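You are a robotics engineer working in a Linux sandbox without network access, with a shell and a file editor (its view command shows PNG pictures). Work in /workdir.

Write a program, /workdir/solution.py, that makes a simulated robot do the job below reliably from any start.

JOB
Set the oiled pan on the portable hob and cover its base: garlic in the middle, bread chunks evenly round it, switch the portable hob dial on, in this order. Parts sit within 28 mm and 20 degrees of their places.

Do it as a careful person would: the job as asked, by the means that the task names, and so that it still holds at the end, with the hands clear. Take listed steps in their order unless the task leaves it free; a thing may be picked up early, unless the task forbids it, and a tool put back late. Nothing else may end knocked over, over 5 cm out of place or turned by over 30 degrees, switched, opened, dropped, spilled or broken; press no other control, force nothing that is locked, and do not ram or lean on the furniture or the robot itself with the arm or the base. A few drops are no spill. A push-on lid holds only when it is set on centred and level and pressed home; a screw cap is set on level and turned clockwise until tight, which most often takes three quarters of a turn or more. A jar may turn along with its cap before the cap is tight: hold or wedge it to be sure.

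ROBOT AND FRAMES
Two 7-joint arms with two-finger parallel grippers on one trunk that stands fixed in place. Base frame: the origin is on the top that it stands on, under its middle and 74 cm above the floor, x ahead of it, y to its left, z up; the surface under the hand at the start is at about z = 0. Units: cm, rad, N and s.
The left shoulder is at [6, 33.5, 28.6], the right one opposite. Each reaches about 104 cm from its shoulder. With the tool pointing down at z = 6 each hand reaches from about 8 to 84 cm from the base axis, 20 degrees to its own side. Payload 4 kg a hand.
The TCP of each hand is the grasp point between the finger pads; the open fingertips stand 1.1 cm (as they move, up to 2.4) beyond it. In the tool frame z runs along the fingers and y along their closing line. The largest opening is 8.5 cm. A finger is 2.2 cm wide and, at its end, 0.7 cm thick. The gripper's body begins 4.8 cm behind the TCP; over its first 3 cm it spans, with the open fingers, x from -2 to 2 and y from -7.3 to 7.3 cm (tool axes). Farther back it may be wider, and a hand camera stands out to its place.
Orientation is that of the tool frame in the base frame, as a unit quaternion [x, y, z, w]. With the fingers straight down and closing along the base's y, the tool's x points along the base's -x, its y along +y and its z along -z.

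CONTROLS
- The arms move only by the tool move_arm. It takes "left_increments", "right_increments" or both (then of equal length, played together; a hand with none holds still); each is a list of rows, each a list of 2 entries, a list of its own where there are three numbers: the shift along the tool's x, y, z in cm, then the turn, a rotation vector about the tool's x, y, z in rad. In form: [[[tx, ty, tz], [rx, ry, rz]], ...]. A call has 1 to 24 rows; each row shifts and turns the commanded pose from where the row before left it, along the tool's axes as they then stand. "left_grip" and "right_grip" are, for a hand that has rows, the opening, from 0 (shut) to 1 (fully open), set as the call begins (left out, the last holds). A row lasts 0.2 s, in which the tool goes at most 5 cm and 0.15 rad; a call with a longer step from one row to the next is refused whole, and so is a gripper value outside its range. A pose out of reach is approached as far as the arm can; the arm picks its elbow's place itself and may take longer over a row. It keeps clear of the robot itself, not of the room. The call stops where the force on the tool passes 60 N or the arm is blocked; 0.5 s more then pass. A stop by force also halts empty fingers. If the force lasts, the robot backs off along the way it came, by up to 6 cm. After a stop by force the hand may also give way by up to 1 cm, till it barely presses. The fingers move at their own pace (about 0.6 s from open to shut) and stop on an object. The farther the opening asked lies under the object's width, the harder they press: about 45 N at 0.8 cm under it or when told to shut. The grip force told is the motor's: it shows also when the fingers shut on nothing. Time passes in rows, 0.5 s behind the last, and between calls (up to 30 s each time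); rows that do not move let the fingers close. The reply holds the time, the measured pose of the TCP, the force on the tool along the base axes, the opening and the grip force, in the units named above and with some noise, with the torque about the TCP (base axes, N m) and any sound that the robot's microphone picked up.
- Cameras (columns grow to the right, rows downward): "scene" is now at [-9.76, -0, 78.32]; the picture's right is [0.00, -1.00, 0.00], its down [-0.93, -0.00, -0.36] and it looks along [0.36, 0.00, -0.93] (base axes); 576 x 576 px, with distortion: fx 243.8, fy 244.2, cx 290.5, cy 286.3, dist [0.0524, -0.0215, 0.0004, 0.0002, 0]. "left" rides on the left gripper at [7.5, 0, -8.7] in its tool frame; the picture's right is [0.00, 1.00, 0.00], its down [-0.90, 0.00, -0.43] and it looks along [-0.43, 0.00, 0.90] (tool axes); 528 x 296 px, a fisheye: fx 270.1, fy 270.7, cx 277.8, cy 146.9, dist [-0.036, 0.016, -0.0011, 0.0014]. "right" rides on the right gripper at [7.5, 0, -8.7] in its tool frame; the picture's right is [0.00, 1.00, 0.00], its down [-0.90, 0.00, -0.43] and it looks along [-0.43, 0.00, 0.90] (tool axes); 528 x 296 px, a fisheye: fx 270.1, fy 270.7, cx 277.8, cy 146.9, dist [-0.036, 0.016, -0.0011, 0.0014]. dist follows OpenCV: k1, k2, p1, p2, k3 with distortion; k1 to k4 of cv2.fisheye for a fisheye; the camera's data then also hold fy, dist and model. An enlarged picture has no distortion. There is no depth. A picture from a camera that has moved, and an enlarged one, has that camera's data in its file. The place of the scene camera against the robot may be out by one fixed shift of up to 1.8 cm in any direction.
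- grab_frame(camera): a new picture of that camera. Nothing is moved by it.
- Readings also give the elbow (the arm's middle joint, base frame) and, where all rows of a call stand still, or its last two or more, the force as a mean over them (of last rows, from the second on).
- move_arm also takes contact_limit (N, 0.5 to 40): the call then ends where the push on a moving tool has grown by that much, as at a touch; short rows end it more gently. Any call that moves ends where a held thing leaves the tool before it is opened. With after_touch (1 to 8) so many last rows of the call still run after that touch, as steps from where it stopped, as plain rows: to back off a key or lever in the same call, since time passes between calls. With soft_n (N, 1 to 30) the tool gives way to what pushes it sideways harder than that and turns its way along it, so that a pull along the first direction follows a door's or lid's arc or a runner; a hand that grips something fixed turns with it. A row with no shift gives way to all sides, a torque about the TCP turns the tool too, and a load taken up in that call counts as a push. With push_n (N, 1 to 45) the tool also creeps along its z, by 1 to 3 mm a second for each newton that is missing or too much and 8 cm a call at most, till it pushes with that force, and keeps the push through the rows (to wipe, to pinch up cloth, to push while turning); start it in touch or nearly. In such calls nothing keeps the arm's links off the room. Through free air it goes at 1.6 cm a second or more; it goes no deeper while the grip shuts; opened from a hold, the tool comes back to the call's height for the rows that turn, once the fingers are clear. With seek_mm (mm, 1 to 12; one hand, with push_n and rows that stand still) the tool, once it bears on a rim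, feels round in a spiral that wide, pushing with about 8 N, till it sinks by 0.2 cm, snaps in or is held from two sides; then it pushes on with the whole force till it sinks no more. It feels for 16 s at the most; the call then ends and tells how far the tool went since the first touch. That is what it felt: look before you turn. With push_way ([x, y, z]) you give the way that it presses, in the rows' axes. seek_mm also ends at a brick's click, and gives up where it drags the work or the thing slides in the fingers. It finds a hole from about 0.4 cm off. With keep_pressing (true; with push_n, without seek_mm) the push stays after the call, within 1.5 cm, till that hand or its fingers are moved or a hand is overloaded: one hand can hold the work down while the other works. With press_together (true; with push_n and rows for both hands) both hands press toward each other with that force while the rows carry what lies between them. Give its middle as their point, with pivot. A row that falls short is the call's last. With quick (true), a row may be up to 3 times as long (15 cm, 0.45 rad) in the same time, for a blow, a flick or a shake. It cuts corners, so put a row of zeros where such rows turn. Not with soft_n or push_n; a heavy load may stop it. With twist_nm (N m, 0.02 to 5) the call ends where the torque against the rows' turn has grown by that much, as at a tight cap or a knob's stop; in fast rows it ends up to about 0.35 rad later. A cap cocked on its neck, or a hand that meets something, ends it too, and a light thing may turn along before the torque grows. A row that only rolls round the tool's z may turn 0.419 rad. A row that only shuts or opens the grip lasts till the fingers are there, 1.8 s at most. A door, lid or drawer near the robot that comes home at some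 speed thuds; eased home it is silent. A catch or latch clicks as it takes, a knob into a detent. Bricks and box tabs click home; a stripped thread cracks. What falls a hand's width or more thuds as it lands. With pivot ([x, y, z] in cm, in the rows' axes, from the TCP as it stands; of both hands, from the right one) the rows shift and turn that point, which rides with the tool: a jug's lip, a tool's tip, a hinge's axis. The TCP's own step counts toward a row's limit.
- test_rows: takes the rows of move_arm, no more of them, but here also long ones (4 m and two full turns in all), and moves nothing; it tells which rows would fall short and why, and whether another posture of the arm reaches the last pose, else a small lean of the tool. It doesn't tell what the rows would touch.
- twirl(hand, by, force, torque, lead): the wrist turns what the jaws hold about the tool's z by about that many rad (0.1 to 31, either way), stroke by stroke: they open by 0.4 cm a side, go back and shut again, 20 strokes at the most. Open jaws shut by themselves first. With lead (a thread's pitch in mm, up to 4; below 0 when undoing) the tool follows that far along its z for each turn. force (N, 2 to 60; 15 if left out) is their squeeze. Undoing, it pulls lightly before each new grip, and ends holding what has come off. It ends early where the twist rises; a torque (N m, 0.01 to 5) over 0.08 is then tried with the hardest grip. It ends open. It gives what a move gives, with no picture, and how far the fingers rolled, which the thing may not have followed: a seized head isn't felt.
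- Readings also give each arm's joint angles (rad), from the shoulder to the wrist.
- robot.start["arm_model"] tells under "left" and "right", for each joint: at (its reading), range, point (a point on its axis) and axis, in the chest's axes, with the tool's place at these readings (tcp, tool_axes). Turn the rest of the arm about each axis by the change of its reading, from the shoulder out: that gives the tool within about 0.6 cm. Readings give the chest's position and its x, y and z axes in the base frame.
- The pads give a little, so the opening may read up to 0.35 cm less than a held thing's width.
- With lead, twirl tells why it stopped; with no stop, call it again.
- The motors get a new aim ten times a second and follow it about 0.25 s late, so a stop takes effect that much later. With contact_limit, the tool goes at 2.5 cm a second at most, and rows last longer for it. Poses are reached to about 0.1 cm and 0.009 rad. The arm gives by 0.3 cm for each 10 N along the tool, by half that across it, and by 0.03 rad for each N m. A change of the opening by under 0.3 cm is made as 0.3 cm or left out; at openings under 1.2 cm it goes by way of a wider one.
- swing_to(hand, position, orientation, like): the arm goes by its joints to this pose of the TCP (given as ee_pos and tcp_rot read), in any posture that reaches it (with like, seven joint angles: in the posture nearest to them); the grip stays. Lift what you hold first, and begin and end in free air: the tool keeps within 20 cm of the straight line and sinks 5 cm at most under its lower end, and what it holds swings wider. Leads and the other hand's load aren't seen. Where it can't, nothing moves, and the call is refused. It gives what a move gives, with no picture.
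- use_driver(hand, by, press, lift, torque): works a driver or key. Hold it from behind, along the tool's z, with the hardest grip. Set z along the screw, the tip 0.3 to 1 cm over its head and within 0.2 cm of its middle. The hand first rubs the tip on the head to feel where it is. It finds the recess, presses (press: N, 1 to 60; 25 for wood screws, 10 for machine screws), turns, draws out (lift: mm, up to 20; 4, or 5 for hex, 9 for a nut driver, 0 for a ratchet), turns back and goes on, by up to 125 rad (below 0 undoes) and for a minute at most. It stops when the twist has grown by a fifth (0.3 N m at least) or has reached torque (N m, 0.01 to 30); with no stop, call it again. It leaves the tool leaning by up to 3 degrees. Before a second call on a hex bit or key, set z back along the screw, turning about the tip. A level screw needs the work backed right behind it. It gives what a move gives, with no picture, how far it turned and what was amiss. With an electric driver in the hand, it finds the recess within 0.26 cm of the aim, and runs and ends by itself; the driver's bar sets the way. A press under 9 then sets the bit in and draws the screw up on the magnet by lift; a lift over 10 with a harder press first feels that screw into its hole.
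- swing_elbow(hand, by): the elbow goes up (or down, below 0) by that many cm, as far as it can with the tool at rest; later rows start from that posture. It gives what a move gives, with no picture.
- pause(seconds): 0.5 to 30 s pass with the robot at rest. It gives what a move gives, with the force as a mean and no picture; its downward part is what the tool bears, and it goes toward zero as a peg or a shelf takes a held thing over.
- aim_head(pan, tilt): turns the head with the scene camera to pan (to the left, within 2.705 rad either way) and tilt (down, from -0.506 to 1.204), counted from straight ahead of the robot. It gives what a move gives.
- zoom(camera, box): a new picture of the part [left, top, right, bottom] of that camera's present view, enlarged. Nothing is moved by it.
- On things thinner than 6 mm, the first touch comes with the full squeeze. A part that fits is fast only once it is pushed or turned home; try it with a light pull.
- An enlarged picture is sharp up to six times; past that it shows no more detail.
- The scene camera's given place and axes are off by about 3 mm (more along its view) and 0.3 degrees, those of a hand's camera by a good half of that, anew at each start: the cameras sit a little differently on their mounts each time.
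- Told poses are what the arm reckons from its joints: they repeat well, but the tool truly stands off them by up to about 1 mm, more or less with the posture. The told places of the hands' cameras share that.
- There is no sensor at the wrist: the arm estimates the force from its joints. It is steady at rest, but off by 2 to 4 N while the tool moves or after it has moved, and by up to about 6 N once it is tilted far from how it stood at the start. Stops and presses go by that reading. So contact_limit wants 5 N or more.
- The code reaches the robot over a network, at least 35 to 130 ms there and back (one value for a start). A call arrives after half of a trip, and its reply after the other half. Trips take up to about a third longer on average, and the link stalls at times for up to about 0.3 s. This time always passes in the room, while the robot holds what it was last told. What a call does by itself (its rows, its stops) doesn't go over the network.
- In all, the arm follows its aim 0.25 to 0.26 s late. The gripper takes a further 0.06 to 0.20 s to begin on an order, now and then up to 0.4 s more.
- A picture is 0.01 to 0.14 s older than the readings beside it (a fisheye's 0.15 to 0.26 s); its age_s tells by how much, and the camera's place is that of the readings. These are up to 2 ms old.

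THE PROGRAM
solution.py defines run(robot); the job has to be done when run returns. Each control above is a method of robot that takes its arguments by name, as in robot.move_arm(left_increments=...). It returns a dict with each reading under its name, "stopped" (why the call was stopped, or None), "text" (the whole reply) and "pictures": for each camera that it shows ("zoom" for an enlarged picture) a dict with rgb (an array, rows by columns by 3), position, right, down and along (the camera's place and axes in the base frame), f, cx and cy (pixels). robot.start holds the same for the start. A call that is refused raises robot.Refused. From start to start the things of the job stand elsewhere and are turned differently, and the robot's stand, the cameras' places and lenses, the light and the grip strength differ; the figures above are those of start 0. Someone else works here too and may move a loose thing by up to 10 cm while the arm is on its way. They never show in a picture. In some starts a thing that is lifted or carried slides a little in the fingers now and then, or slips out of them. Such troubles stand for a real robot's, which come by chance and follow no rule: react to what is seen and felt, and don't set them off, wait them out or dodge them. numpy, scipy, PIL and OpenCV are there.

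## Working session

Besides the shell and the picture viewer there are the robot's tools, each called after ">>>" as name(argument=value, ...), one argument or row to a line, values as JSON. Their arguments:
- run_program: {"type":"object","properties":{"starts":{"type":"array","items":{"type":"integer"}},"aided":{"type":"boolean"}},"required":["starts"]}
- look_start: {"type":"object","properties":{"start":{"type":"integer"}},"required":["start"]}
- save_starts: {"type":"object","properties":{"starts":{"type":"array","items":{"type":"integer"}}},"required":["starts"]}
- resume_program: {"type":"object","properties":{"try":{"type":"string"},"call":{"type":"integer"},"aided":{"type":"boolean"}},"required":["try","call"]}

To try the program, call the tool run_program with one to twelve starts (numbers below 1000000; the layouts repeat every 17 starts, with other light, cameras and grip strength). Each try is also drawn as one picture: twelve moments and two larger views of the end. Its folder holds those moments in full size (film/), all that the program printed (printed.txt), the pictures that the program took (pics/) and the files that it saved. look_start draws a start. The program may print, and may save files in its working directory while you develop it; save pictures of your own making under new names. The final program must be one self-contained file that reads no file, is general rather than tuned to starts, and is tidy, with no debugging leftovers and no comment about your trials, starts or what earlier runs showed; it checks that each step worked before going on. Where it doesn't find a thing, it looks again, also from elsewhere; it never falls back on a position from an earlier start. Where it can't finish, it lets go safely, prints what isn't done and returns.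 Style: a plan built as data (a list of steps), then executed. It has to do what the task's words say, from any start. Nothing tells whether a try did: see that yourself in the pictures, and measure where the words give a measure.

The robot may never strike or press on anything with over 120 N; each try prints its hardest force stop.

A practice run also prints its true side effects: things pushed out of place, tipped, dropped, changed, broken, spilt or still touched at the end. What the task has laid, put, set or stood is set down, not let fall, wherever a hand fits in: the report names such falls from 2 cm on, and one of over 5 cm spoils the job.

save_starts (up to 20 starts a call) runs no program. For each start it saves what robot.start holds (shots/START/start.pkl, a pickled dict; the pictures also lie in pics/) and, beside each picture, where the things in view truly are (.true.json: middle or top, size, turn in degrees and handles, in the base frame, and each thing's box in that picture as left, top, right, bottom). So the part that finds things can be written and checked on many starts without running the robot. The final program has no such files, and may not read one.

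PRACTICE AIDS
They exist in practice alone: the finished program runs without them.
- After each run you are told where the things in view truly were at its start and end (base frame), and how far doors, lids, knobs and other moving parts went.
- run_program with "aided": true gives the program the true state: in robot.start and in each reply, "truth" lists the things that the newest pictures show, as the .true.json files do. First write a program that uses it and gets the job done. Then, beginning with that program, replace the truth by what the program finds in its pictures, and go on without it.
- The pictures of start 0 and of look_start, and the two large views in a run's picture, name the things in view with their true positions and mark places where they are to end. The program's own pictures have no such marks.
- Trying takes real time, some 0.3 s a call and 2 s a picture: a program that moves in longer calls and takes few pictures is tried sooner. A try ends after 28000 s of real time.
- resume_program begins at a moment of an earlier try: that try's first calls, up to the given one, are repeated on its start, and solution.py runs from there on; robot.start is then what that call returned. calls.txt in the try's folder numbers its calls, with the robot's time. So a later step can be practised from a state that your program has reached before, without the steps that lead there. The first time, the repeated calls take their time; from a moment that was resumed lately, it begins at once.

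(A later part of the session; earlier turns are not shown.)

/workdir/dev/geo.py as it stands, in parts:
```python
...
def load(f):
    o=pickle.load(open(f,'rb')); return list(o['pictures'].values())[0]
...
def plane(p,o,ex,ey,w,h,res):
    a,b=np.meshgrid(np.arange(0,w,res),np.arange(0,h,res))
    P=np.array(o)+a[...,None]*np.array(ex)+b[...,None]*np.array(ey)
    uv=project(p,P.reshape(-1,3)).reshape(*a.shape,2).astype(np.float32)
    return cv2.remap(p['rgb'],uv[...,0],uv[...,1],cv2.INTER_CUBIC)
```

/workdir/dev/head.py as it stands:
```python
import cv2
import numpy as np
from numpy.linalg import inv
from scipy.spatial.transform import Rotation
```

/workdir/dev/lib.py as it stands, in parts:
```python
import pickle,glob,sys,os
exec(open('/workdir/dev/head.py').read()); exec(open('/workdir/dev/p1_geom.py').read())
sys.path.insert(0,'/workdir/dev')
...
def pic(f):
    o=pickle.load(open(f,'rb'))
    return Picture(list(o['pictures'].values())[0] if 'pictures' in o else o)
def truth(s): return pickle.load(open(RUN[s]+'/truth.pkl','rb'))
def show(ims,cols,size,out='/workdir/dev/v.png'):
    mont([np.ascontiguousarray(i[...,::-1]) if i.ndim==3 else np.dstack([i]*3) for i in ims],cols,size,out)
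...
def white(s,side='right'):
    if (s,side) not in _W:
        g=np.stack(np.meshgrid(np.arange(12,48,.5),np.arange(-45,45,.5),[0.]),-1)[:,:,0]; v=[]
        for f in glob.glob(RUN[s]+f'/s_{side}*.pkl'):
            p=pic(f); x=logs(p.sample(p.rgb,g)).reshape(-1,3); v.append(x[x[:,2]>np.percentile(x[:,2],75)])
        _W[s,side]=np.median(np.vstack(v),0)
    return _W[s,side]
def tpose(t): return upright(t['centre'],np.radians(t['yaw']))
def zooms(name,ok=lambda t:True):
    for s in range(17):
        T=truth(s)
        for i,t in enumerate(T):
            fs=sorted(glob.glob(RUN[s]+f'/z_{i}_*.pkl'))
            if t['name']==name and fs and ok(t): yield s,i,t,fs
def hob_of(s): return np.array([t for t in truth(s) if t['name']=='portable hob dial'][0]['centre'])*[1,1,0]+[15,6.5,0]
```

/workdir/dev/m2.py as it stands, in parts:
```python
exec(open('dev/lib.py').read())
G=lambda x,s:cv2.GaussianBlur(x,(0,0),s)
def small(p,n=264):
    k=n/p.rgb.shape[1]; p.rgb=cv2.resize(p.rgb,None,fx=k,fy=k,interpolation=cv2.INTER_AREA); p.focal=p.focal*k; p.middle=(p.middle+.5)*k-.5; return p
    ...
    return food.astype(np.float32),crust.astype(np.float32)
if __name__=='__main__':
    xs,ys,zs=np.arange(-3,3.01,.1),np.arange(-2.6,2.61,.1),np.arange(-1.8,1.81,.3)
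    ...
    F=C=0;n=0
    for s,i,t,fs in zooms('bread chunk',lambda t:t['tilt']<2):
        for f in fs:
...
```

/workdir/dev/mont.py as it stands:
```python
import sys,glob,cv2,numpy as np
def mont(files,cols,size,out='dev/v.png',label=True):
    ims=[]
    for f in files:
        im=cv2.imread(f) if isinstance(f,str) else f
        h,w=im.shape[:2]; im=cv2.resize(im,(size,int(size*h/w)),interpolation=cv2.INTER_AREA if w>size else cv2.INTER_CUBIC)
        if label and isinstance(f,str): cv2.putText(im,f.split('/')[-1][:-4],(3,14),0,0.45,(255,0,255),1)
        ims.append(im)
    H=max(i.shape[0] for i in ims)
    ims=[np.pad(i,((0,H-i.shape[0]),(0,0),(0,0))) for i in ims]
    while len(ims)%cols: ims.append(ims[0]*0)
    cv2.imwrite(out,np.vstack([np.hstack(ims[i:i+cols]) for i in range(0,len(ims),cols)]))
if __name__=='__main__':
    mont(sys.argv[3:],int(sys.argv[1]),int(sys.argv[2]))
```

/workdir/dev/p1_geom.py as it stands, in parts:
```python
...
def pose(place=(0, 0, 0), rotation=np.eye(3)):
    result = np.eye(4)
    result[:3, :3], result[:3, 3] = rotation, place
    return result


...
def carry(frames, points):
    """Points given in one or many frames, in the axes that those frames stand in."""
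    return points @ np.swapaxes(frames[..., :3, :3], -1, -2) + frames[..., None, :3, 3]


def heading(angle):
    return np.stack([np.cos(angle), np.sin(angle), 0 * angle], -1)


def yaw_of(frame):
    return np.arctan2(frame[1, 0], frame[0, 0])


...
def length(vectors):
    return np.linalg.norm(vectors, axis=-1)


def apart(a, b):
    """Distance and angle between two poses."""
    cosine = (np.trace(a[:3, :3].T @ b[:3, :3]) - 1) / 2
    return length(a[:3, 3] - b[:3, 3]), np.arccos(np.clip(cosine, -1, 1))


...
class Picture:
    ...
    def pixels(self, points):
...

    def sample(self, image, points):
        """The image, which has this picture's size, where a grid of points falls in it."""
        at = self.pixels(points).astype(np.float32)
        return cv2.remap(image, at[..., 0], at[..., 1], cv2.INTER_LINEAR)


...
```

View /workdir/dev/v.png

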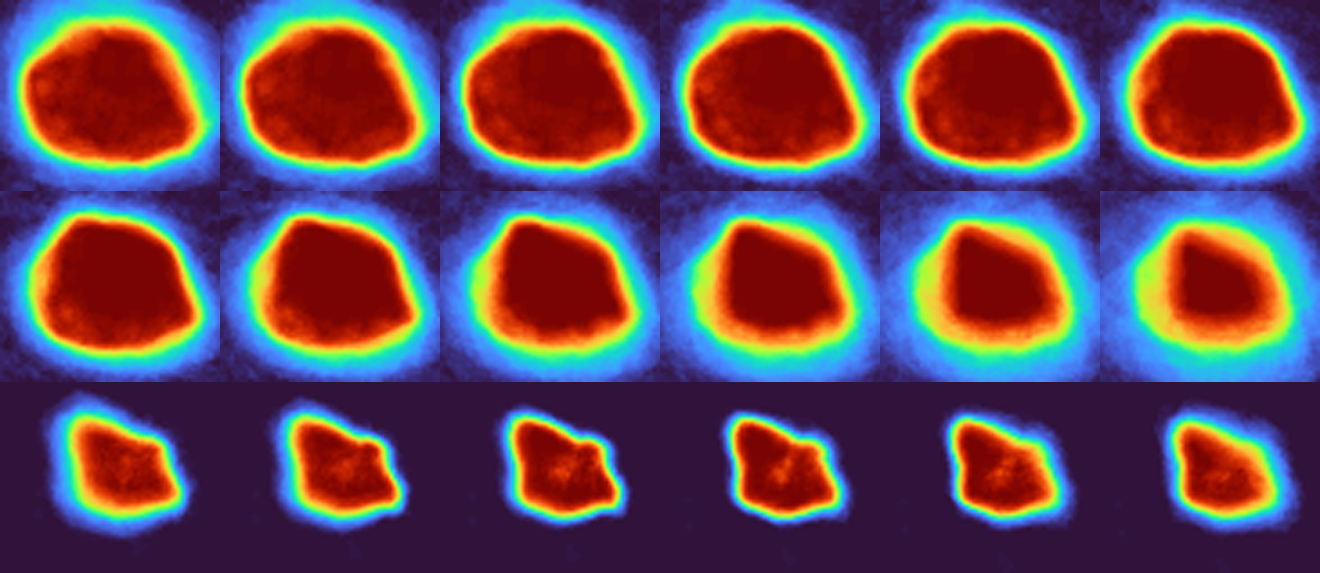

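```bash
cd /workdir; cat > dev/p4_fit.py <<'E'


# ------------------------------------------------------------------ fitting shapes to pictures

def blurred(image, width):
    return cv2.GaussianBlur(image, (0, 0), width)


def tones(rgb, white=0.0):
    """Redness, yellowness and brightness on a log scale, counted from those of the table."""
    red, green, blue = np.moveaxis(np.log(rgb.astype(np.float32) + 8), -1, 0)
    return np.stack([red - green, green - blue, green], -1) - np.float32(white)


def slopes(image):
    return cv2.Sobel(image, -1, 1, 0) / 8, cv2.Sobel(image, -1, 0, 1) / 8


def traits(rgb, white):
    """For each pixel its tones, near and wide, and how rough the picture is in its smoothest direction."""
    tone = tones(rgb, white)
    across, down = slopes(np.sqrt(rgb[..., 1].astype(np.float32)))
    rough = []
    for width in (1.0, 2.5):
        a, b, c = (blurred(product, width) for product in (across * across, down * down, across * down))
        rough.append(np.log((a + b) / 2 - np.hypot((a - b) / 2, c) + 1e-3) / 8 + 0.5)
    return np.dstack([blurred(tone, 0.6), blurred(tone, 2.5), *rough])


def bread_shares(rgb, white):
    """For each pixel the chances that it shows background, crumb, crust or the cut underside of a chunk."""
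    hidden = np.maximum(traits(rgb, white) @ BREAD_NET[:, :8].T + BREAD_NET[:, 8], 0)
    odds = np.exp(np.clip(hidden @ BREAD_NET[:, 9:], -30, 30))
    odds = np.dstack([np.ones_like(odds[..., 0]), odds])
    return odds / odds.sum(-1, keepdims=True)


def outline(pixels):
    """The convex outlines of many sets of pixels."""
    ways = heading(np.arange(32) * np.pi / 16)[:, :2]
    return np.take_along_axis(pixels, np.argmax(ways @ np.swapaxes(pixels, 1, 2), axis=2)[..., None], axis=1)


def along_edges(image, polygons):
    """The image's mean on each edge of many polygons, and the edges."""
    edges = np.roll(polygons, -1, 1) - polygons
    at = (polygons[:, :, None] + edges[:, :, None] * [[1 / 6], [1 / 2], [5 / 6]]).astype(np.float32)
    values = cv2.remap(image, at.reshape(len(at), -1, 2), None, cv2.INTER_LINEAR, borderMode=cv2.BORDER_REPLICATE)
    return values.reshape(*at.shape[:3], *image.shape[2:]).mean(2), edges


def row_sums(image):
    """Running sums along the rows, by which an image is summed over a polygon from its edges alone."""
    image = image.astype(np.float32)
    image[[0, -1]] = 0
    return np.cumsum(image, axis=1) - image / 2


def enclosed(sums, polygons):
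    """An image's sum within each polygon, and the polygon's area; both are negative for one seen from behind."""
    values, edges = along_edges(sums, polygons)
    return (values * edges[..., 1]).sum(1), ((polygons[..., 0] + edges[..., 0] / 2) * edges[..., 1]).sum(1)
E
cat > dev/train.py <<'E'
exec(open('dev/lib.py').read()); exec(open('dev/p4_fit.py').read())
import copy
from scipy.spatial import ConvexHull
from scipy.optimize import minimize
def scaled(p,P,res=0.05):
    p=copy.copy(p); k=length(P-p.eye)/res/p.focal[0]; h,w=p.rgb.shape[:2]; size=(round(w*k),round(h*k)); k=np.divide(size,(w,h))
    p.rgb=cv2.resize(p.rgb,size,interpolation=cv2.INTER_AREA); p.focal=p.focal*k; p.middle=(p.middle+.5)*k-.5; return p
def poly(shape,px,hull=False):
    m=np.zeros(shape[:2],np.uint8); px=(px*16).astype(np.int32)
    cv2.fillPoly(m,[cv2.convexHull(px) if hull else px],1,shift=4); return m
def hob_mask(p,s):
    H=hob_of(s); return poly(p.rgb.shape,p.pixels(H+np.array([[-17.5,-13,5.2],[12.5,-13,5.2],[12.5,13,5.2],[-17.5,13,5.2]])))>0
def area(px): return (px[:,0]*np.roll(px[:,1],-1)-px[:,1]*np.roll(px[:,0],-1)).sum()/2
def labels(p,s,O,M,i,res):
    k=lambda r:cv2.getStructuringElement(cv2.MORPH_ELLIPSE,(2*max(1,round(r/res))+1,)*2)
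    sil=poly(p.rgb.shape,p.pixels(carry(O,M['hull'])),True); lab=np.full(sil.shape,-1)
    lab[cv2.dilate(sil,k(M.get('slack',.12)))==0]=0; inner=cv2.erode(sil,k(M.get('slack',.12)))>0; lab[inner]=1
    for c,n in ((2,'crust'),(3,'base')):
        if n not in M: continue
        px=p.pixels(carry(O,M[n])); m=poly(sil.shape,px)
        if area(px)>-0.6/res**2: lab[(cv2.dilate(m,k(.15))>0)&inner]=-1
        if area(px)>0.8/res**2: lab[cv2.erode(m,k(.08))>0]=c
    for j,t in enumerate(truth(s) if s is not None else []):
        if j!=i and t['name']=='bread chunk':
            m=np.zeros_like(sil); c=p.pixels(np.array(t['centre']))
            if np.abs(c).max()<2000: cv2.circle(m,tuple(c.astype(int).tolist()),int(3.1/res),1,-1); lab[m>0]=-1
    if s is not None: lab[hob_mask(p,s)&(lab!=0)]=-1
    return lab
def augment(rgb,rs):
    x=rgb.astype(np.float32)*np.exp(rs.normal(0,.1))
    if rs.rand()<.5: x=blurred(x,rs.uniform(.3,.7))
    x=x+rs.normal(0,rs.uniform(0,2.5),x.shape[:2])[...,None]+rs.normal(0,rs.uniform(0,1.2),x.shape)
    return np.clip(x,0,255).astype(np.uint8)
def train(X,Y,H=16,steps=12000,seed=0,init=None):
    rs=np.random.RandomState(seed); mu,sd=X.mean(0),X.std(0); Z=((X-mu)/sd).astype(np.float32)
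    W=[rs.normal(0,.5,(8,H)).astype(np.float32),rs.normal(0,.3,H).astype(np.float32),rs.normal(0,.2,(H,3)).astype(np.float32)]
    m=[w*0 for w in W]; v=[w*0 for w in W]
    for it in range(steps):
        b=rs.randint(len(Z),size=1024); x=Z[b]; h=np.maximum(x@W[0]+W[1],0); o=np.c_[np.zeros(len(b),np.float32),h@W[2]]
        P=np.exp(o-o.max(1,keepdims=True)); P/=P.sum(1,keepdims=True); py=P[np.arange(len(b)),Y[b]].copy(); P[np.arange(len(b)),Y[b]]-=1
        d=P[:,1:]*(py[:,None]**.3)/len(b); dh=(d@W[2].T)*(h>0); g=[x.T@dh+2e-5*W[0],dh.sum(0),h.T@d+2e-5*W[2]]
        lr=.02*(1-it/steps)+1e-4
        for j in range(3): m[j]=.9*m[j]+.1*g[j]; v[j]=.999*v[j]+.001*g[j]**2; W[j]=W[j]-lr*m[j]/(np.sqrt(v[j]/(1-.999**(it+1)))+1e-8)
    pr=np.c_[np.zeros(len(Z)),np.maximum(Z@W[0]+W[1],0)@W[2]].argmax(1)
    print('confusion',[[round(float((pr[Y==a]==b).mean()),3) for b in range(4)] for a in np.unique(Y)],np.bincount(Y))
    return np.c_[(W[0]/sd[:,None]).T,W[1]-(mu/sd)@W[0],W[2]].astype(np.float32).round(2)
def dataset(items,M,rs,reps=3,per=(900,450,300,450)):
    X=[];Y=[]
    for it in items:
        for r in range(reps):
            res=rs.uniform(.042,.06) if r<reps-1 else rs.uniform(.06,.09); p=scaled(it['pic'],it['O'][:3,3],res); p.middle=p.middle+it['shift']/res
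            lab=labels(p,it['s'],it['O'],M,it['i'],res); F=traits(augment(p.rgb,rs),it['white']+rs.normal(0,1,3)*[.012,.02,.05])
            near=cv2.dilate((lab>0).astype(np.uint8),np.ones((int(1.6/res),)*2))>0
            for c,sel,n in ((0,lab==0,per[0]//2),(0,(lab==0)&near,per[0]//2),(1,lab==1,per[1]),(2,lab==2,per[2]),(3,lab==3,per[3])):
                x=F[sel]
                if len(x)>20: X.append(x[rs.randint(len(x),size=n)]); Y.append(np.full(n,c))
    return np.vstack(X),np.concatenate(Y)
def prepare(it,res=.05):
    p=scaled(it['pic'],it['O'][:3,3],res); S=bread_shares(p.rgb,it['white'])
    if it['s'] is not None: S[hob_mask(p,it['s'])]=.25
    it['p']=p; it['S']=S; it['sums']=[row_sums(x*res**2) for x in (S[...,1]+.5*S[...,3]-S[...,0],S[...,2]-S[...,1]-.5*S[...,3],.5*S[...,3]-.5*S[...,1])]
def value(it,hull,crust,base,shift):
    px=lambda x:it['p'].pixels(x)+np.reshape(shift,(-1,1,2))/.05
    v,a=enclosed(it['sums'][0],outline(px(hull)))
    for sums,x in zip(it['sums'][1:],(crust,base)):
        if x is not None: w,b=enclosed(sums,px(x)); v=v+w*(b>0)
    return v,a*.05**2
def draw(it,M):
    im=it['p'].rgb.copy(); S=it['S']; cl=(S[...,1:2]*[0,200,0]+S[...,2:3]*[255,60,0]+S[...,3:4]*[80,80,255]).astype(np.uint8)
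    px=lambda x:(it['p'].pixels(carry(it['O'],x))+it['shift']/.05)
    for x in (im,cl):
        cv2.polylines(x,[(outline(px(M['hull'])[None])[0]*16).astype(np.int32)],True,(255,0,255),1,shift=4)
        for n in ('crust','base'):
            if n in M and area(px(M[n]))>0: cv2.polylines(x,[(px(M[n])*16).astype(np.int32)],True,(0,255,255),1,shift=4)
    c=px(np.zeros((1,3)))[0].astype(int); cut=lambda x:cv2.getRectSubPix(x,(140,140),tuple(map(float,c)))
    return cut(im),cut(cl)
def fib(n):
    k=np.arange(n)+.5; z=1-2*k/n; return np.c_[np.sqrt(1-z*z)[:,None]*heading(k*2.399963)[:,:2],z]
E
cat > dev/m3.py <<'E'
exec(open('dev/m2.py').read().split("if __name__")[0]); exec(open('dev/train.py').read())
xs,ys,zs=np.arange(-2.6,2.61,.1),np.arange(-2.2,2.21,.1),np.arange(-1.5,1.31,.1)
V=np.stack(np.meshgrid(zs,ys,xs,indexing='ij'),-1)[...,::-1]; F=0; items=[]
for s,i,t,fs in zooms('bread chunk',lambda t:t['tilt']<2):
    for f in fs:
        p=small(pic(f)); F=F+p.sample(rough(p,white(s))[0],carry(tpose(t),V.reshape(-1,len(xs),3)))
        items.append(dict(pic=pic(f),s=s,i=i,O=tpose(t),shift=np.zeros(2),white=white(s)))
pts=V.reshape(-1,3)[(F/len(items)).ravel()>.8]
crust=np.array([[-.95,1.6,1.05],[.6,.7,1.1],[1.5,.7,1.05],[2.2,-.9,1.0],[.5,-1.4,1.1],[-.9,-.9,1.2]])
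hull=np.unique(pts[np.argmax(pts@fib(60).T,0)],axis=0); print(len(hull),hull.min(0),hull.max(0))
M=dict(hull=hull,crust=crust,slack=.3); rs=np.random.RandomState(0)
print(area(items[0]['pic'].pixels(carry(items[0]['O'],crust))))
for rnd in range(2):
    BREAD_NET=train(*dataset(items,M,rs),steps=5000)
    g=np.stack(np.meshgrid(*[np.arange(-.5,.51,.025)]*2),-1).reshape(-1,2)
    for it in items:
        prepare(it); v,a=value(it,carry(it['O'],hull)[None],carry(it['O'],crust)[None],None,g); it['shift']=g[v.argmax()]; it['q']=(v/a)[v.argmax()]
    print(np.percentile([it['q'] for it in items],[5,50,95]),np.std([it['shift'] for it in items],0),np.mean([it['shift'] for it in items],0)); M['slack']=.2
pickle.dump((M,BREAD_NET,[{k:it[k] for k in ('pic','s','i','O','shift','white')} for it in items]),open('dev/state1.pkl','wb'))
D=[draw(it,M) for it in items[::8][:18]]
show([d[0] for d in D[:9]]+[d[1] for d in D[:9]]+[d[0] for d in D[9:]]+[d[1] for d in D[9:]],9,150)
E
rm -f dev/v.png; time python dev/m3.py; ls dev/v.png
```

```text
50 [-2.2 -1.8 -1.5] [2.3 1.8 1.3]
16572.24969504581
confusion [[0.992, 0.007, 0.0, 0.0], [0.019, 0.891, 0.089, 0.0], [0.006, 0.133, 0.861, 0.0]] [358200 160650 106200]
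[0.07033019 0.80793276 0.87883362] [0.18917048 0.22174122] [-0.03202055  0.03219178]
confusion [[0.994, 0.006, 0.0, 0.0], [0.015, 0.92, 0.065, 0.0], [0.002, 0.089, 0.909, 0.0]] [360000 160650 106200]
[0.07028106 0.8292447  0.89526661] [0.19615584 0.22924527] [-0.0385274   0.03715753]
dev/v.png
real	0m15.193s
user	0m15.099s
sys	0m0.835s
```

View /workdir/dev/v.png

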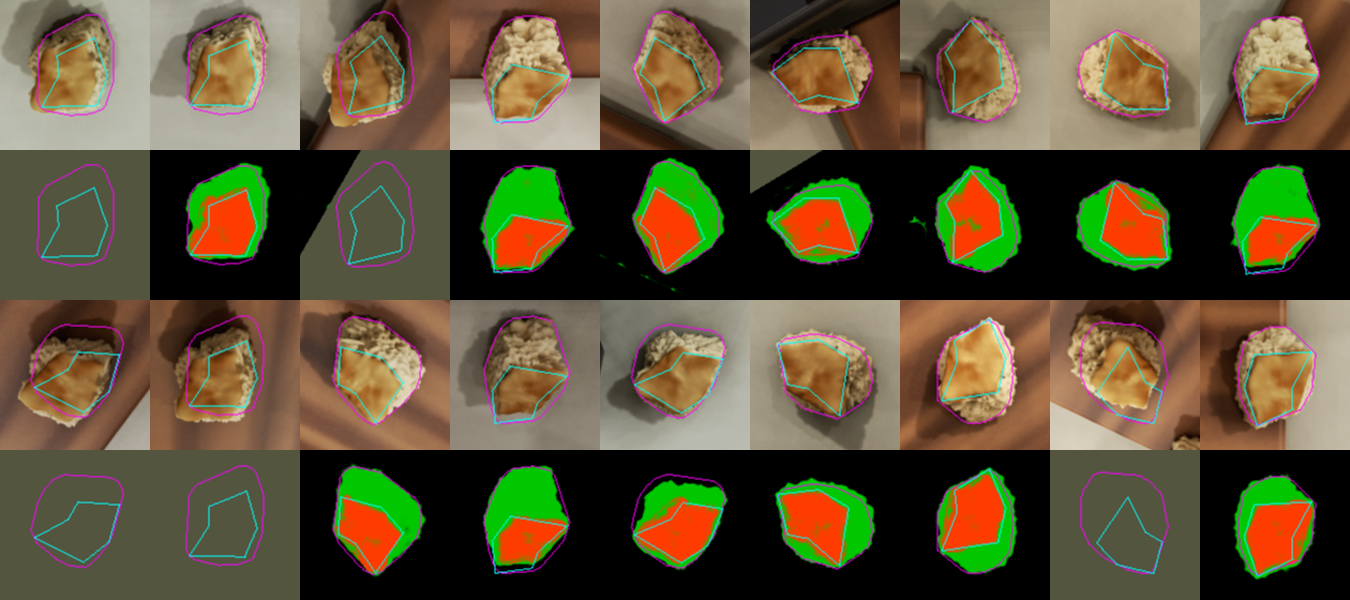

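```bash
cd /workdir; python - <<'E'
s=open('dev/p1_geom.py').read()
s=s.replace('''    def sample(self, image, points):''','''    def ground(self, pixels, level):
        """Where pixels of an enlarged picture lie on a level plane."""
        rays = (pixels - self.middle) / self.focal @ self.axes[:2] + self.axes[2]
        return self.eye + rays * (level - self.eye[2]) / np.minimum(rays[..., 2:], -1e-3)

    def sample(self, image, points):''')
open('dev/p1_geom.py','w').write(s)
s=open('dev/train.py').read()
a=s.index('def hob_mask'); b=s.index('def area')
s=s[:a]+'''def hob_mask(p,s):
    g=p.ground(np.dstack(np.meshgrid(np.arange(p.rgb.shape[1]),np.arange(p.rgb.shape[0]))),5.2)-hob_of(s)
    return (np.abs(g[...,0]+2.5)<15)&(np.abs(g[...,1])<13)
'''+s[b:]
s+='''
def refine_model(items,M,iters=60):
    names=[n for n in ('hull','crust','base') if n in M]; m={n:0*M[n] for n in names}
    for k in range(iters):
        grad={n:0*M[n] for n in names}
        for it in items:
            for n in names:
                N=M[n].size; d=np.eye(N).reshape(N,-1,3)*.04; X=carry(it['O'],np.concatenate([M[n]+d,M[n]-d])); px=it['p'].pixels(X)+it['shift']/.05
                v,a=enclosed(it['sums'][('hull','crust','base').index(n)],outline(px) if n=='hull' else px)
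                if a.mean()>100: grad[n]+=it.get('w',1)*((v[:N]-v[N:])/.08).reshape(-1,3)
        for n in names:
            g=grad[n]/len(items); m[n]=.7*m[n]+g; M[n]=M[n]+np.clip(m[n]*(.25 if n=='hull' else .08),-.04,.04)*(1-.8*k/iters)
        M['hull']=np.clip(M['hull'],[-2.35,-1.9,-1.5],[2.35,1.9,1.5])
        if 'base' in M: M['base'][:,2]=-1.5
def reshift(items,M,r=.5):
    g=np.stack(np.meshgrid(*[np.arange(-r,r+.01,.025)]*2),-1).reshape(-1,2)
    for it in items:
        c=lambda n:carry(it['O'],M[n])[None] if n in M else None
        v,a=value(it,c('hull'),c('crust'),c('base'),g); it['shift']=g[v.argmax()]; it['q']=(v/a)[v.argmax()]
    print('q',np.percentile([it['q'] for it in items],[5,25,50,95]).round(3),np.std([it['shift'] for it in items],0).round(2),np.mean([it['shift'] for it in items],0).round(2))
def save(name,M,net,items): pickle.dump((M,net,[{k:it[k] for k in ('pic','s','i','O','shift','white','w') if k in it} for it in items]),open(name,'wb'))
'''
open('dev/train.py','w').write(s)
E
cat > dev/m4.py <<'E'
exec(open('dev/train.py').read())
M,BREAD_NET,items=pickle.load(open('dev/state1.pkl','rb')); rs=np.random.RandomState(1)
for it in items: prepare(it)
reshift(items,M)
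c=M['crust']; M['crust']=np.stack([c,(c+np.roll(c,-1,0))/2],1).reshape(-1,3)
for rnd in range(3):
    refine_model(items[rnd::2],M,25); reshift(items,M); M['slack']=.15
    BREAD_NET=train(*dataset([i for i in items if i['q']>.6],M,rs),steps=6000)
    for it in items: prepare(it)
reshift(items,M); save('dev/state2.pkl',M,BREAD_NET,items); print(M['crust'].round(2))
D=[draw(it,M) for it in sorted(items,key=lambda i:i['q'])[:9]+items[::16][:9]]
show([d[0] for d in D[:9]]+[d[1] for d in D[:9]]+[d[0] for d in D[9:]]+[d[1] for d in D[9:]],9,150)
E
rm -f dev/v.png; time python dev/m4.py; ls dev/v.png
```

```text
q [0.667 0.773 0.834 0.895] [0.13 0.17] [-0.07  0.06]
q [0.818 0.872 0.896 0.932] [0.13 0.16] [-0.06  0.06]
confusion [[0.997, 0.003, 0.0, 0.0], [0.008, 0.982, 0.01, 0.0], [0.001, 0.014, 0.985, 0.0]] [394200 197100 131400]
q [0.863 0.902 0.932 0.969] [0.13 0.16] [-0.07  0.06]
confusion [[0.998, 0.002, 0.0, 0.0], [0.007, 0.99, 0.003, 0.0], [0.001, 0.013, 0.986, 0.0]] [394200 197100 131400]
q [0.878 0.917 0.941 0.98 ] [0.12 0.16] [-0.07  0.05]
confusion [[0.998, 0.002, 0.0, 0.0], [0.006, 0.992, 0.002, 0.0], [0.001, 0.013, 0.987, 0.0]] [394200 197100 131400]
q [0.88  0.919 0.941 0.98 ] [0.12 0.16] [-0.07  0.05]
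[[-1.06  1.67  1.06]
 [-0.    1.55  0.99]
 [ 0.89  1.19  0.72]
 [ 0.95  1.2   0.71]
 [ 1.6   0.95  0.57]
 [ 1.79 -0.    0.76]
 [ 2.16 -0.85  0.64]
 [ 1.24 -1.09  0.88]
 [ 0.16 -1.3   1.19]
 [-0.16 -1.01  1.28]
 [-0.86 -0.9   1.22]
 [-1.04  0.44  1.2 ]]
dev/v.png
real	0m37.046s
user	0m37.344s
sys	0m0.768s
```

View /workdir/dev/v.png

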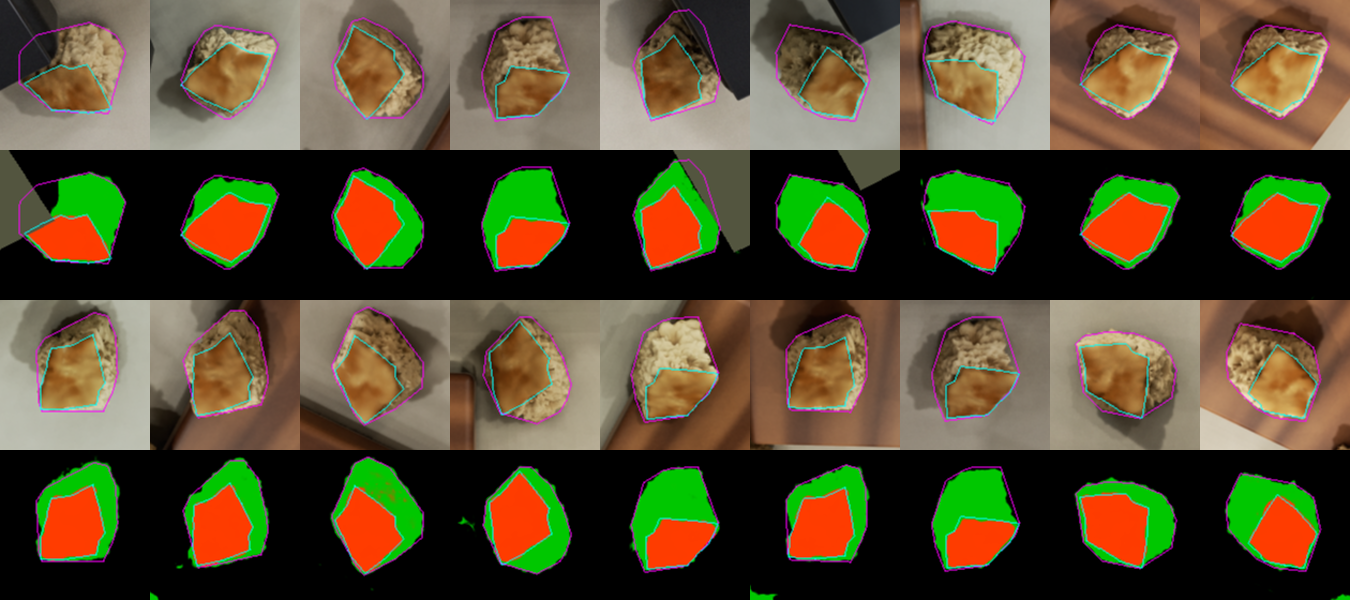

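```bash
cd /workdir; cat >> dev/p4_fit.py <<'E'


def jittered(frames, steps):
    """Each frame shifted and turned about its own origin by each of its steps."""
    turns = Rotation.from_rotvec(steps[..., 3:].reshape(-1, 3)).as_matrix().reshape(*steps.shape[:2], 3, 3)
    result = np.repeat(frames[:, None], steps.shape[1], axis=1)
    result[..., :3, :3] = turns @ result[..., :3, :3]
    result[..., :3, 3] += steps[..., :3]
    return result


def polished(score, frames, spread, rounds=14):
    """The frames moved uphill on a score by a narrowing random search, with their scores."""
    random = np.random.default_rng(0)
    for narrow in 0.82 ** np.arange(rounds):
        steps = random.normal(size=(len(frames), 48, 6)) * narrow * np.array(spread)
        ranks = np.argsort(-score(jittered(frames, steps).reshape(-1, 4, 4)).reshape(len(frames), -1))
        frames = jittered(frames, np.take_along_axis(steps, ranks[:, :6, None], 1).mean(1, keepdims=True))[:, 0]
    return frames, score(frames)
E
cat > dev/m5.py <<'E'
exec(open('dev/train.py').read())
import time
M,BREAD_NET,items=pickle.load(open(sys.argv[1],'rb'))
sh={s:np.mean([it['shift'] for it in items if it['s']==s],0) for s in range(17)}
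print('within-start shift sd',np.std([it['shift']-sh[it['s']] for it in items],0))
ROT=np.array([pose((0,0,0),r) for r in Rotation.random(900,random_state=0).as_matrix()])
new=[];D=[]
for s,i,t,fs in zooms('bread chunk',lambda t:t['tilt']>=2):
    its=[dict(pic=pic(f),s=s,i=i,O=tpose(t),shift=sh[s],white=white(s)) for f in fs]
    for it in its: prepare(it)
    c=lambda F,n:carry(F,M[n]) if n in M else None
    score=lambda F:sum(value(it,c(F,'hull'),c(F,'crust'),c(F,'base'),it['shift'])[0] for it in its)/len(its)
    t0=time.time(); F=pose(t['centre'])@ROT; F=F[np.argsort(-score(F))[:16]]
    F,v=polished(score,F,[.3]*3+[.25]*3); o=np.argsort(-v); O=F[o[0]]
    other=[v[k] for k in o if apart(F[k],O)[1]>.6]
    print(s,i,'true',t['yaw'],t['tilt'],'got',np.degrees([yaw_of(O),np.arccos(O[2,2])]).round(),(O[:3,3]-t['centre']).round(2),v[o[0]].round(2),np.round(other[:1],2),'low',carry(O,M['hull'])[:,2].min().round(2),round(time.time()-t0,1))
    for it in its: it['O']=O; it['q']=1
    new+=its
    if t['tilt']>60: D+=[draw(it,M) for it in its[-6:]]
pickle.dump([{k:it[k] for k in ('pic','s','i','O','shift','white')} for it in new],open('dev/tilted.pkl','wb'))
show([d[0] for d in D[:9]]+[d[1] for d in D[:9]]+[d[0] for d in D[9:]]+[d[1] for d in D[9:]],9,150)
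E
rm -f dev/v.png; time python dev/m5.py dev/state2.pkl; ls dev/v.png
```

```text
within-start shift sd [0.07193473 0.08575771]
0 2 true -178.0 43 got [-176.   44.] [ 0.16 -0.07  0.1 ] 11.16 [10.33] low 0.1 0.3
0 3 true -73.0 32 got [-69.  32.] [ 0.3  -0.03 -0.02] 13.43 [11.74] low -0.18 0.3
2 3 true -168.0 30 got [-169.   29.] [ 0.01 -0.1  -0.02] 13.54 [11.68] low -0.18 0.3
2 7 true -45.0 28 got [-44.  28.] [ 0.05 -0.07  0.04] 13.78 [12.1] low 0.12 0.2
3 5 true 6.0 34 got [ 7. 33.] [-0.04  0.11  0.16] 14.3 [12.02] low 0.04 0.3
8 7 true -167.0 165 got [-167.  164.] [0.08 0.06 0.06] 13.49 [11.97] low -0.42 0.8
10 7 true 166.0 101 got [162. 101.] [ 0.16 -0.11  0.24] 9.16 [8.53] low -0.12 0.8
12 7 true 161.0 39 got [169.  44.] [-0.01 -0.2  -0.05] 9.3 [8.45] low -0.05 0.3
14 7 true 131.0 37 got [130.  37.] [-0.05 -0.06  0.  ] 12.75 [10.92] low -0.24 0.3
15 7 true 29.0 78 got [15. 81.] [-0.14 -0.15 -0.09] 9.63 [8.88] low -0.05 0.8
dev/v.png
real	0m5.538s
user	0m5.437s
sys	0m0.239s
```

View /workdir/dev/v.png

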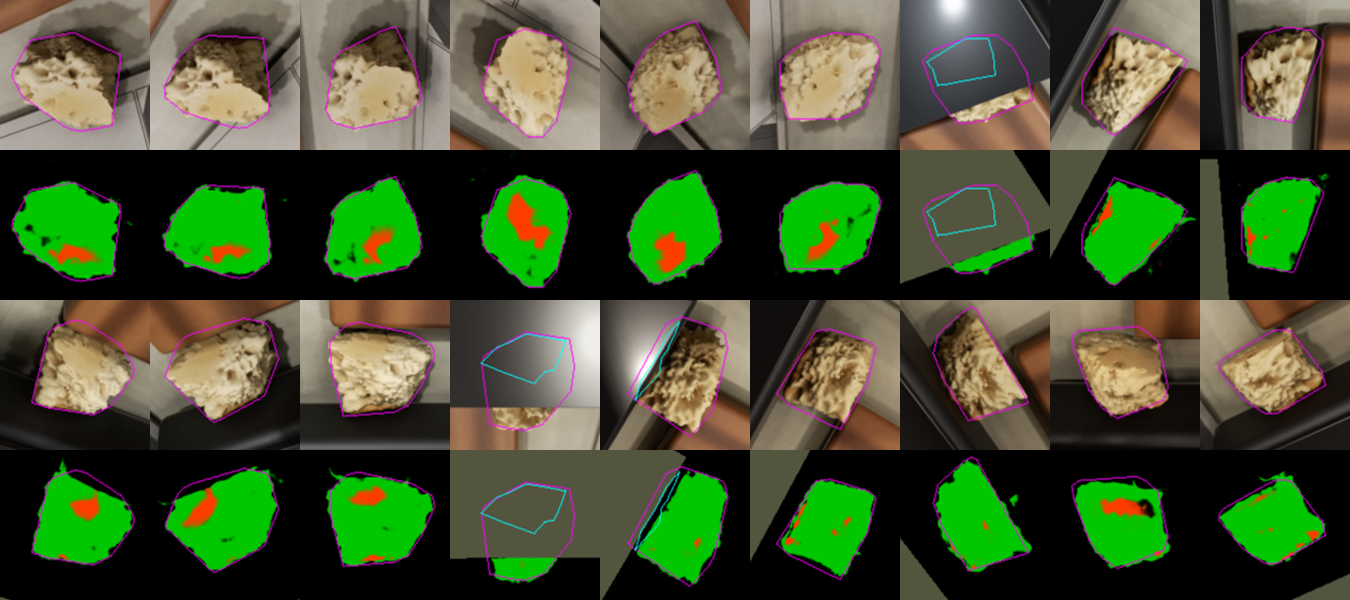

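```bash
cd /workdir
cat > dev/m6.py <<'E'
exec(open('dev/train.py').read())
its=[it for it in pickle.load(open('dev/tilted.pkl','rb')) if it['s']==8]
def ortho(it,z,R=2.6,res=.02):
    g=np.dstack(np.meshgrid(np.arange(-R,R,res),np.arange(R,-R,-res))); P=carry(it['O'],np.dstack([g,g[...,:1]*0+z])); p=copy.copy(it['pic'])
    p.middle=p.middle+it['shift']*p.focal[0]/length(it['O'][:3,3]-p.eye); im=p.sample(p.rgb,P)
    for k in range(-2,3): c=int((k+R)/res); im[c,::4]=im[::4,c]=(255,0,255)
    return im
ims=[ortho(it,-1.5) for it in its[-3:]]
G=[]
for s,i,t,fs in zooms('garlic clove'):
    for f in fs:
        it=dict(pic=pic(f),O=tpose(t),shift=np.zeros(2)); 
        if t['tilt']<3: G.append((-(it['pic'].eye-t['centre'])[2],s,ortho(it,0)))
        elif s!=3: print(s,t)
G.sort(key=lambda g:g[0]); ims+=[g[2] for g in G[:4]]
fs=sorted(glob.glob(RUN[3]+'/z_1_*')); ims+=[pic(fs[k]).rgb[130:400,130:400] for k in (0,4,7)]
show(ims,5,260)
E
rm -f dev/v.png; python dev/m6.py; ls dev/v.png
```

```text
dev/v.png
```

View /workdir/dev/v.png

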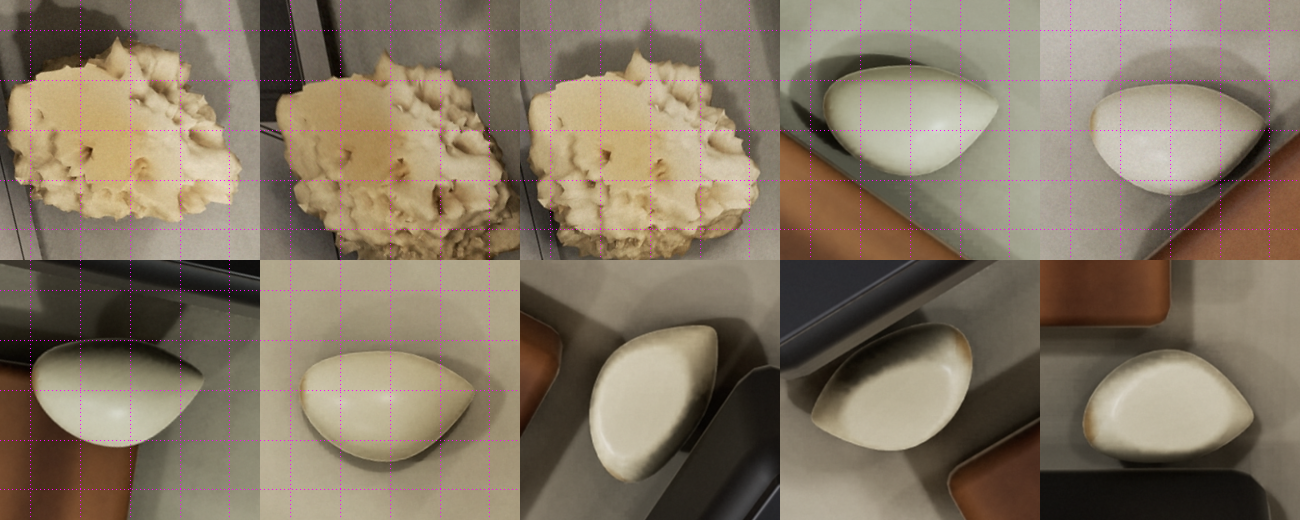

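```bash
cd /workdir; cat > dev/m7.py <<'E'
exec(open('dev/train.py').read())
M,BREAD_NET,items=pickle.load(open('dev/state2.pkl','rb')); rs=np.random.RandomState(1)
M['base']=np.array([[-2.3,.8],[-1.6,-.1],[-.7,-.6],[.2,-1.2],[.4,-.6],[-.1,.3],[-.5,1.3],[-1.5,1.15]]); M['base']=np.c_[M['base'],[-1.5]*8]
tl=pickle.load(open('dev/tilted.pkl','rb'))
for it in items+tl: prepare(it)
tl=[it for it in tl if value(it,carry(it['O'],M['hull'])[None],None,None,it['shift'])[0]>4]
for it in tl: it['w']=3 if it['O'][2,2]<.5 else 1.5
over=[it for it in tl if it['w']==3]
for rnd in range(3):
    BREAD_NET=train(*dataset(items+tl+over*3,M,rs),steps=8000)
    for it in items+tl: prepare(it)
    reshift(items,M); c=lambda F,n:carry(F,M[n])
    for key in {(it['s'],it['i']) for it in tl}:
        its=[it for it in tl if (it['s'],it['i'])==key]
        F,v=polished(lambda F:sum(value(it,c(F,'hull'),c(F,'crust'),c(F,'base'),it['shift'])[0] for it in its),np.array([its[0]['O']]*3),[.1]*3+[.08]*3)
        for it in its: it['O']=F[v.argmax()]
    refine_model(items[rnd::2]+tl,M,25)
save('dev/state3.pkl',M,BREAD_NET,items+tl)
h=ConvexHull(M['hull']); print(len(h.vertices),M['hull'].min(0),M['hull'].max(0),h.volume); print(M['base'].round(2)[:,:2].tolist())
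E
cat >> dev/p4_fit.py <<'E'


def edge_field(rgb):
    """For each pixel the doubled direction of the edge through it; faint and stark edges count nearly alike."""
    across, down = slopes(blurred(np.sqrt(rgb.astype(np.float32)), 0.8))
    energy = (across ** 2 + down ** 2).sum(-1)
    field = np.dstack([(down ** 2 - across ** 2).sum(-1), -2 * (across * down).sum(-1)])
    return blurred(field / (0.4 * energy + 0.8 * blurred(energy, 3) + 0.01)[..., None], 0.8)


def unlike_garlic(rgb, white):
    """How much each pixel is too colourful, too dark or too rough to be garlic."""
    red, yellow, bright, *_, rough, _ = np.moveaxis(traits(rgb, white), -1, 0)
    return np.clip(np.max([np.hypot(red, 0.7 * yellow) / 0.1 - 1.2, -2 * bright - 3.4, 6 * rough], axis=0), 0, 1)


def edge_support(field, polygons):
    """The share of each polygon's rim that runs along edges."""
    values, edges = along_edges(field, polygons)
    x, y, size = edges[..., 0], edges[..., 1], length(edges) + 1e-9
    return ((values[..., 0] * (x * x - y * y) + values[..., 1] * 2 * x * y) / size).sum(1) / size.sum(1)
E
cat > dev/m8.py <<'E'
exec(open('dev/train.py').read())
M,BREAD_NET,items=pickle.load(open('dev/state3.pkl','rb'))
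sh={s:np.mean([it['shift'] for it in items if it['s']==s],0) for s in range(17)}
def clove(T):
    a=np.arange(12)*np.pi/6
    P=np.array([[x,y+w*np.cos(t),z+h*np.sin(t)] for x,y,z,w,h in T for t in a]); P[:,2]=np.maximum(P[:,2],-.85); return P
T=np.array([[-1.75,.25,-.1,.2,.2],[-1.45,.2,-.1,.62,.55],[-.9,.1,-.1,.95,.85],[-.1,0,-.1,1.1,.95],[.7,.05,-.1,.92,.8],[1.3,.2,-.1,.52,.45],[1.75,.3,-.1,.03,.03]])
def gprep(it):
    p=it['p']=scaled(it['pic'],it['O'][:3,3]); hide=hob_mask(p,it['s'])
    it['field']=edge_field(p.rgb)*~hide[...,None]; it['un']=unlike_garlic(p.rgb,it['white'])*~hide; it['sums']=row_sums(it['un'])
def gval(it,P,shift):
    o=outline(it['p'].pixels(P)+np.reshape(shift,(-1,1,2))/.05); v,a=enclosed(it['sums'],o); return edge_support(it['field'],o)-v/a
def gdraw(it,P):
    o=outline(it['p'].pixels(carry(it['O'],P))[None]+it['shift']/.05)[0]; im=it['p'].rgb.copy()
    e=np.dstack([it['un']*255,length(it['field'])*200,length(it['field'])*200]).clip(0,255).astype(np.uint8)
    cut=lambda x:cv2.getRectSubPix(x,(100,100),tuple(map(float,o.mean(0))))
    for q in o: im[int(q[1]+.5),int(q[0]+.5)]=(255,0,255)
    return cut(im),cut(e)
if __name__=='__main__':
    G=[dict(pic=pic(f),s=s,i=i,O=tpose(t),shift=sh[s],white=white(s)) for s,i,t,fs in zooms('garlic clove',lambda t:t['tilt']<3) for f in fs]
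    for it in G: gprep(it)
    g=np.stack(np.meshgrid(*[np.arange(-.2,.21,.02)]*2),-1).reshape(-1,2)
    for rnd in range(4):
        for it in G: v=gval(it,carry(it['O'],clove(T))[None],g+sh[it['s']]); it['shift']=g[v.argmax()]+sh[it['s']]; it['q']=v.max()
        print(np.percentile([it['q'] for it in G],[0,10,50,90]).round(2),np.std([it['shift']-sh[it['s']] for it in G],0))
        m=0
        for k in range(20):
            d=np.eye(T.size).reshape(-1,*T.shape)*.03; P=np.array([clove(x) for x in np.concatenate([T+d,T-d])])
            v=np.mean([gval(it,carry(it['O'],P),it['shift']) for it in G],0); m=.6*m+(v[:T.size]-v[T.size:]).reshape(T.shape)/.06; T=T+np.clip(m*.05,-.015,.015)
            T[:,4]=np.minimum(T[:,4],.87-T[:,2])
    print(T.round(2).tolist()); pickle.dump(T,open('dev/clove.pkl','wb'))
    D=[gdraw(it,clove(T)) for it in sorted(G,key=lambda i:i['q'])[:9]+G[::5][:9]]
    show([d[0] for d in D[:9]]+[d[1] for d in D[:9]]+[d[0] for d in D[9:]]+[d[1] for d in D[9:]],9,150)
E
rm -f dev/v.png; time python dev/m7.py; python dev/m5.py dev/state3.pkl; rm -f dev/v.png; python dev/m8.py; ls dev/v.png
```

```text
confusion [[0.992, 0.006, 0.001, 0.0], [0.02, 0.961, 0.004, 0.015], [0.024, 0.021, 0.945, 0.01], [0.008, 0.213, 0.015, 0.764]] [691200 345600 154800  70200]
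q [0.871 0.911 0.931 0.975] [0.12 0.16] [-0.07  0.05]
confusion [[0.992, 0.006, 0.002, 0.0], [0.017, 0.963, 0.007, 0.013], [0.025, 0.018, 0.948, 0.008], [0.006, 0.169, 0.018, 0.807]] [691200 345600 158400  64800]
q [0.865 0.902 0.923 0.964] [0.12 0.16] [-0.07  0.05]
confusion [[0.993, 0.005, 0.002, 0.0], [0.015, 0.966, 0.006, 0.013], [0.021, 0.014, 0.957, 0.009], [0.003, 0.155, 0.012, 0.83]] [691200 345600 158400  64800]
q [0.871 0.903 0.924 0.958] [0.12 0.16] [-0.07  0.05]
24 [-2.34364146 -1.9        -1.5       ] [2.35       1.76636975 1.5       ] 30.285832870503246
[[-2.23, 0.68], [-1.42, -0.05], [-0.57, -0.99], [0.18, -1.3], [0.31, -0.6], [0.02, 0.43], [-0.57, 1.15], [-1.42, 1.0]]
within-start shift sd [0.06381289 0.07724916]
0 2 true -178.0 43 got [-178.   44.] [ 0.13 -0.05  0.11] 11.67 [10.8] low 0.08 0.3
0 3 true -73.0 32 got [-69.  33.] [ 0.28 -0.03  0.01] 12.7 [11.11] low -0.17 0.3
2 3 true -168.0 30 got [-170.   28.] [ 0.01 -0.08  0.05] 13.68 [11.69] low -0.08 0.3
2 7 true -45.0 28 got [-46.  29.] [ 0.07 -0.06  0.08] 13.49 [12.17] low 0.16 0.2
3 5 true 6.0 34 got [ 6. 32.] [-0.04  0.1   0.15] 14.25 [11.97] low 0.03 0.3
8 7 true -167.0 165 got [-169.  164.] [0.08 0.04 0.  ] 14.55 [11.67] low -0.37 0.9
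10 7 true 166.0 101 got [164.  99.] [ 0.13 -0.1   0.26] 9.91 [8.48] low -0.13 0.9
12 7 true 161.0 39 got [158.  41.] [-0.06 -0.12 -0.14] 9.27 [8.32] low -0.22 0.3
14 7 true 131.0 37 got [130.  38.] [-0.02 -0.07  0.04] 12.77 [10.96] low -0.14 0.3
15 7 true 29.0 78 got [16. 80.] [-0.16 -0.15 -0.06] 10.4 [8.26] low -0.08 0.8
[0.48 0.65 0.92 1.08] [0.0896712  0.07132453]
[0.55 0.76 0.99 1.16] [0.09144086 0.06876522]
[0.57 0.78 1.01 1.16] [0.08956006 0.07023984]
[0.57 0.79 1.02 1.16] [0.08917914 0.07011857]
[[-1.65, 0.27, 0.02, 0.36, 0.23], [-1.46, 0.21, -0.14, 0.66, 0.62], [-0.86, 0.07, -0.16, 0.99, 1.01], [-0.01, 0.01, -0.13, 1.13, 1.0], [0.63, 0.05, -0.14, 0.98, 0.93], [1.3, 0.19, -0.12, 0.53, 0.47], [1.7, 0.31, -0.12, 0.09, 0.05]]
dev/v.png
real	1m1.180s
user	1m0.750s
sys	0m1.420s
```

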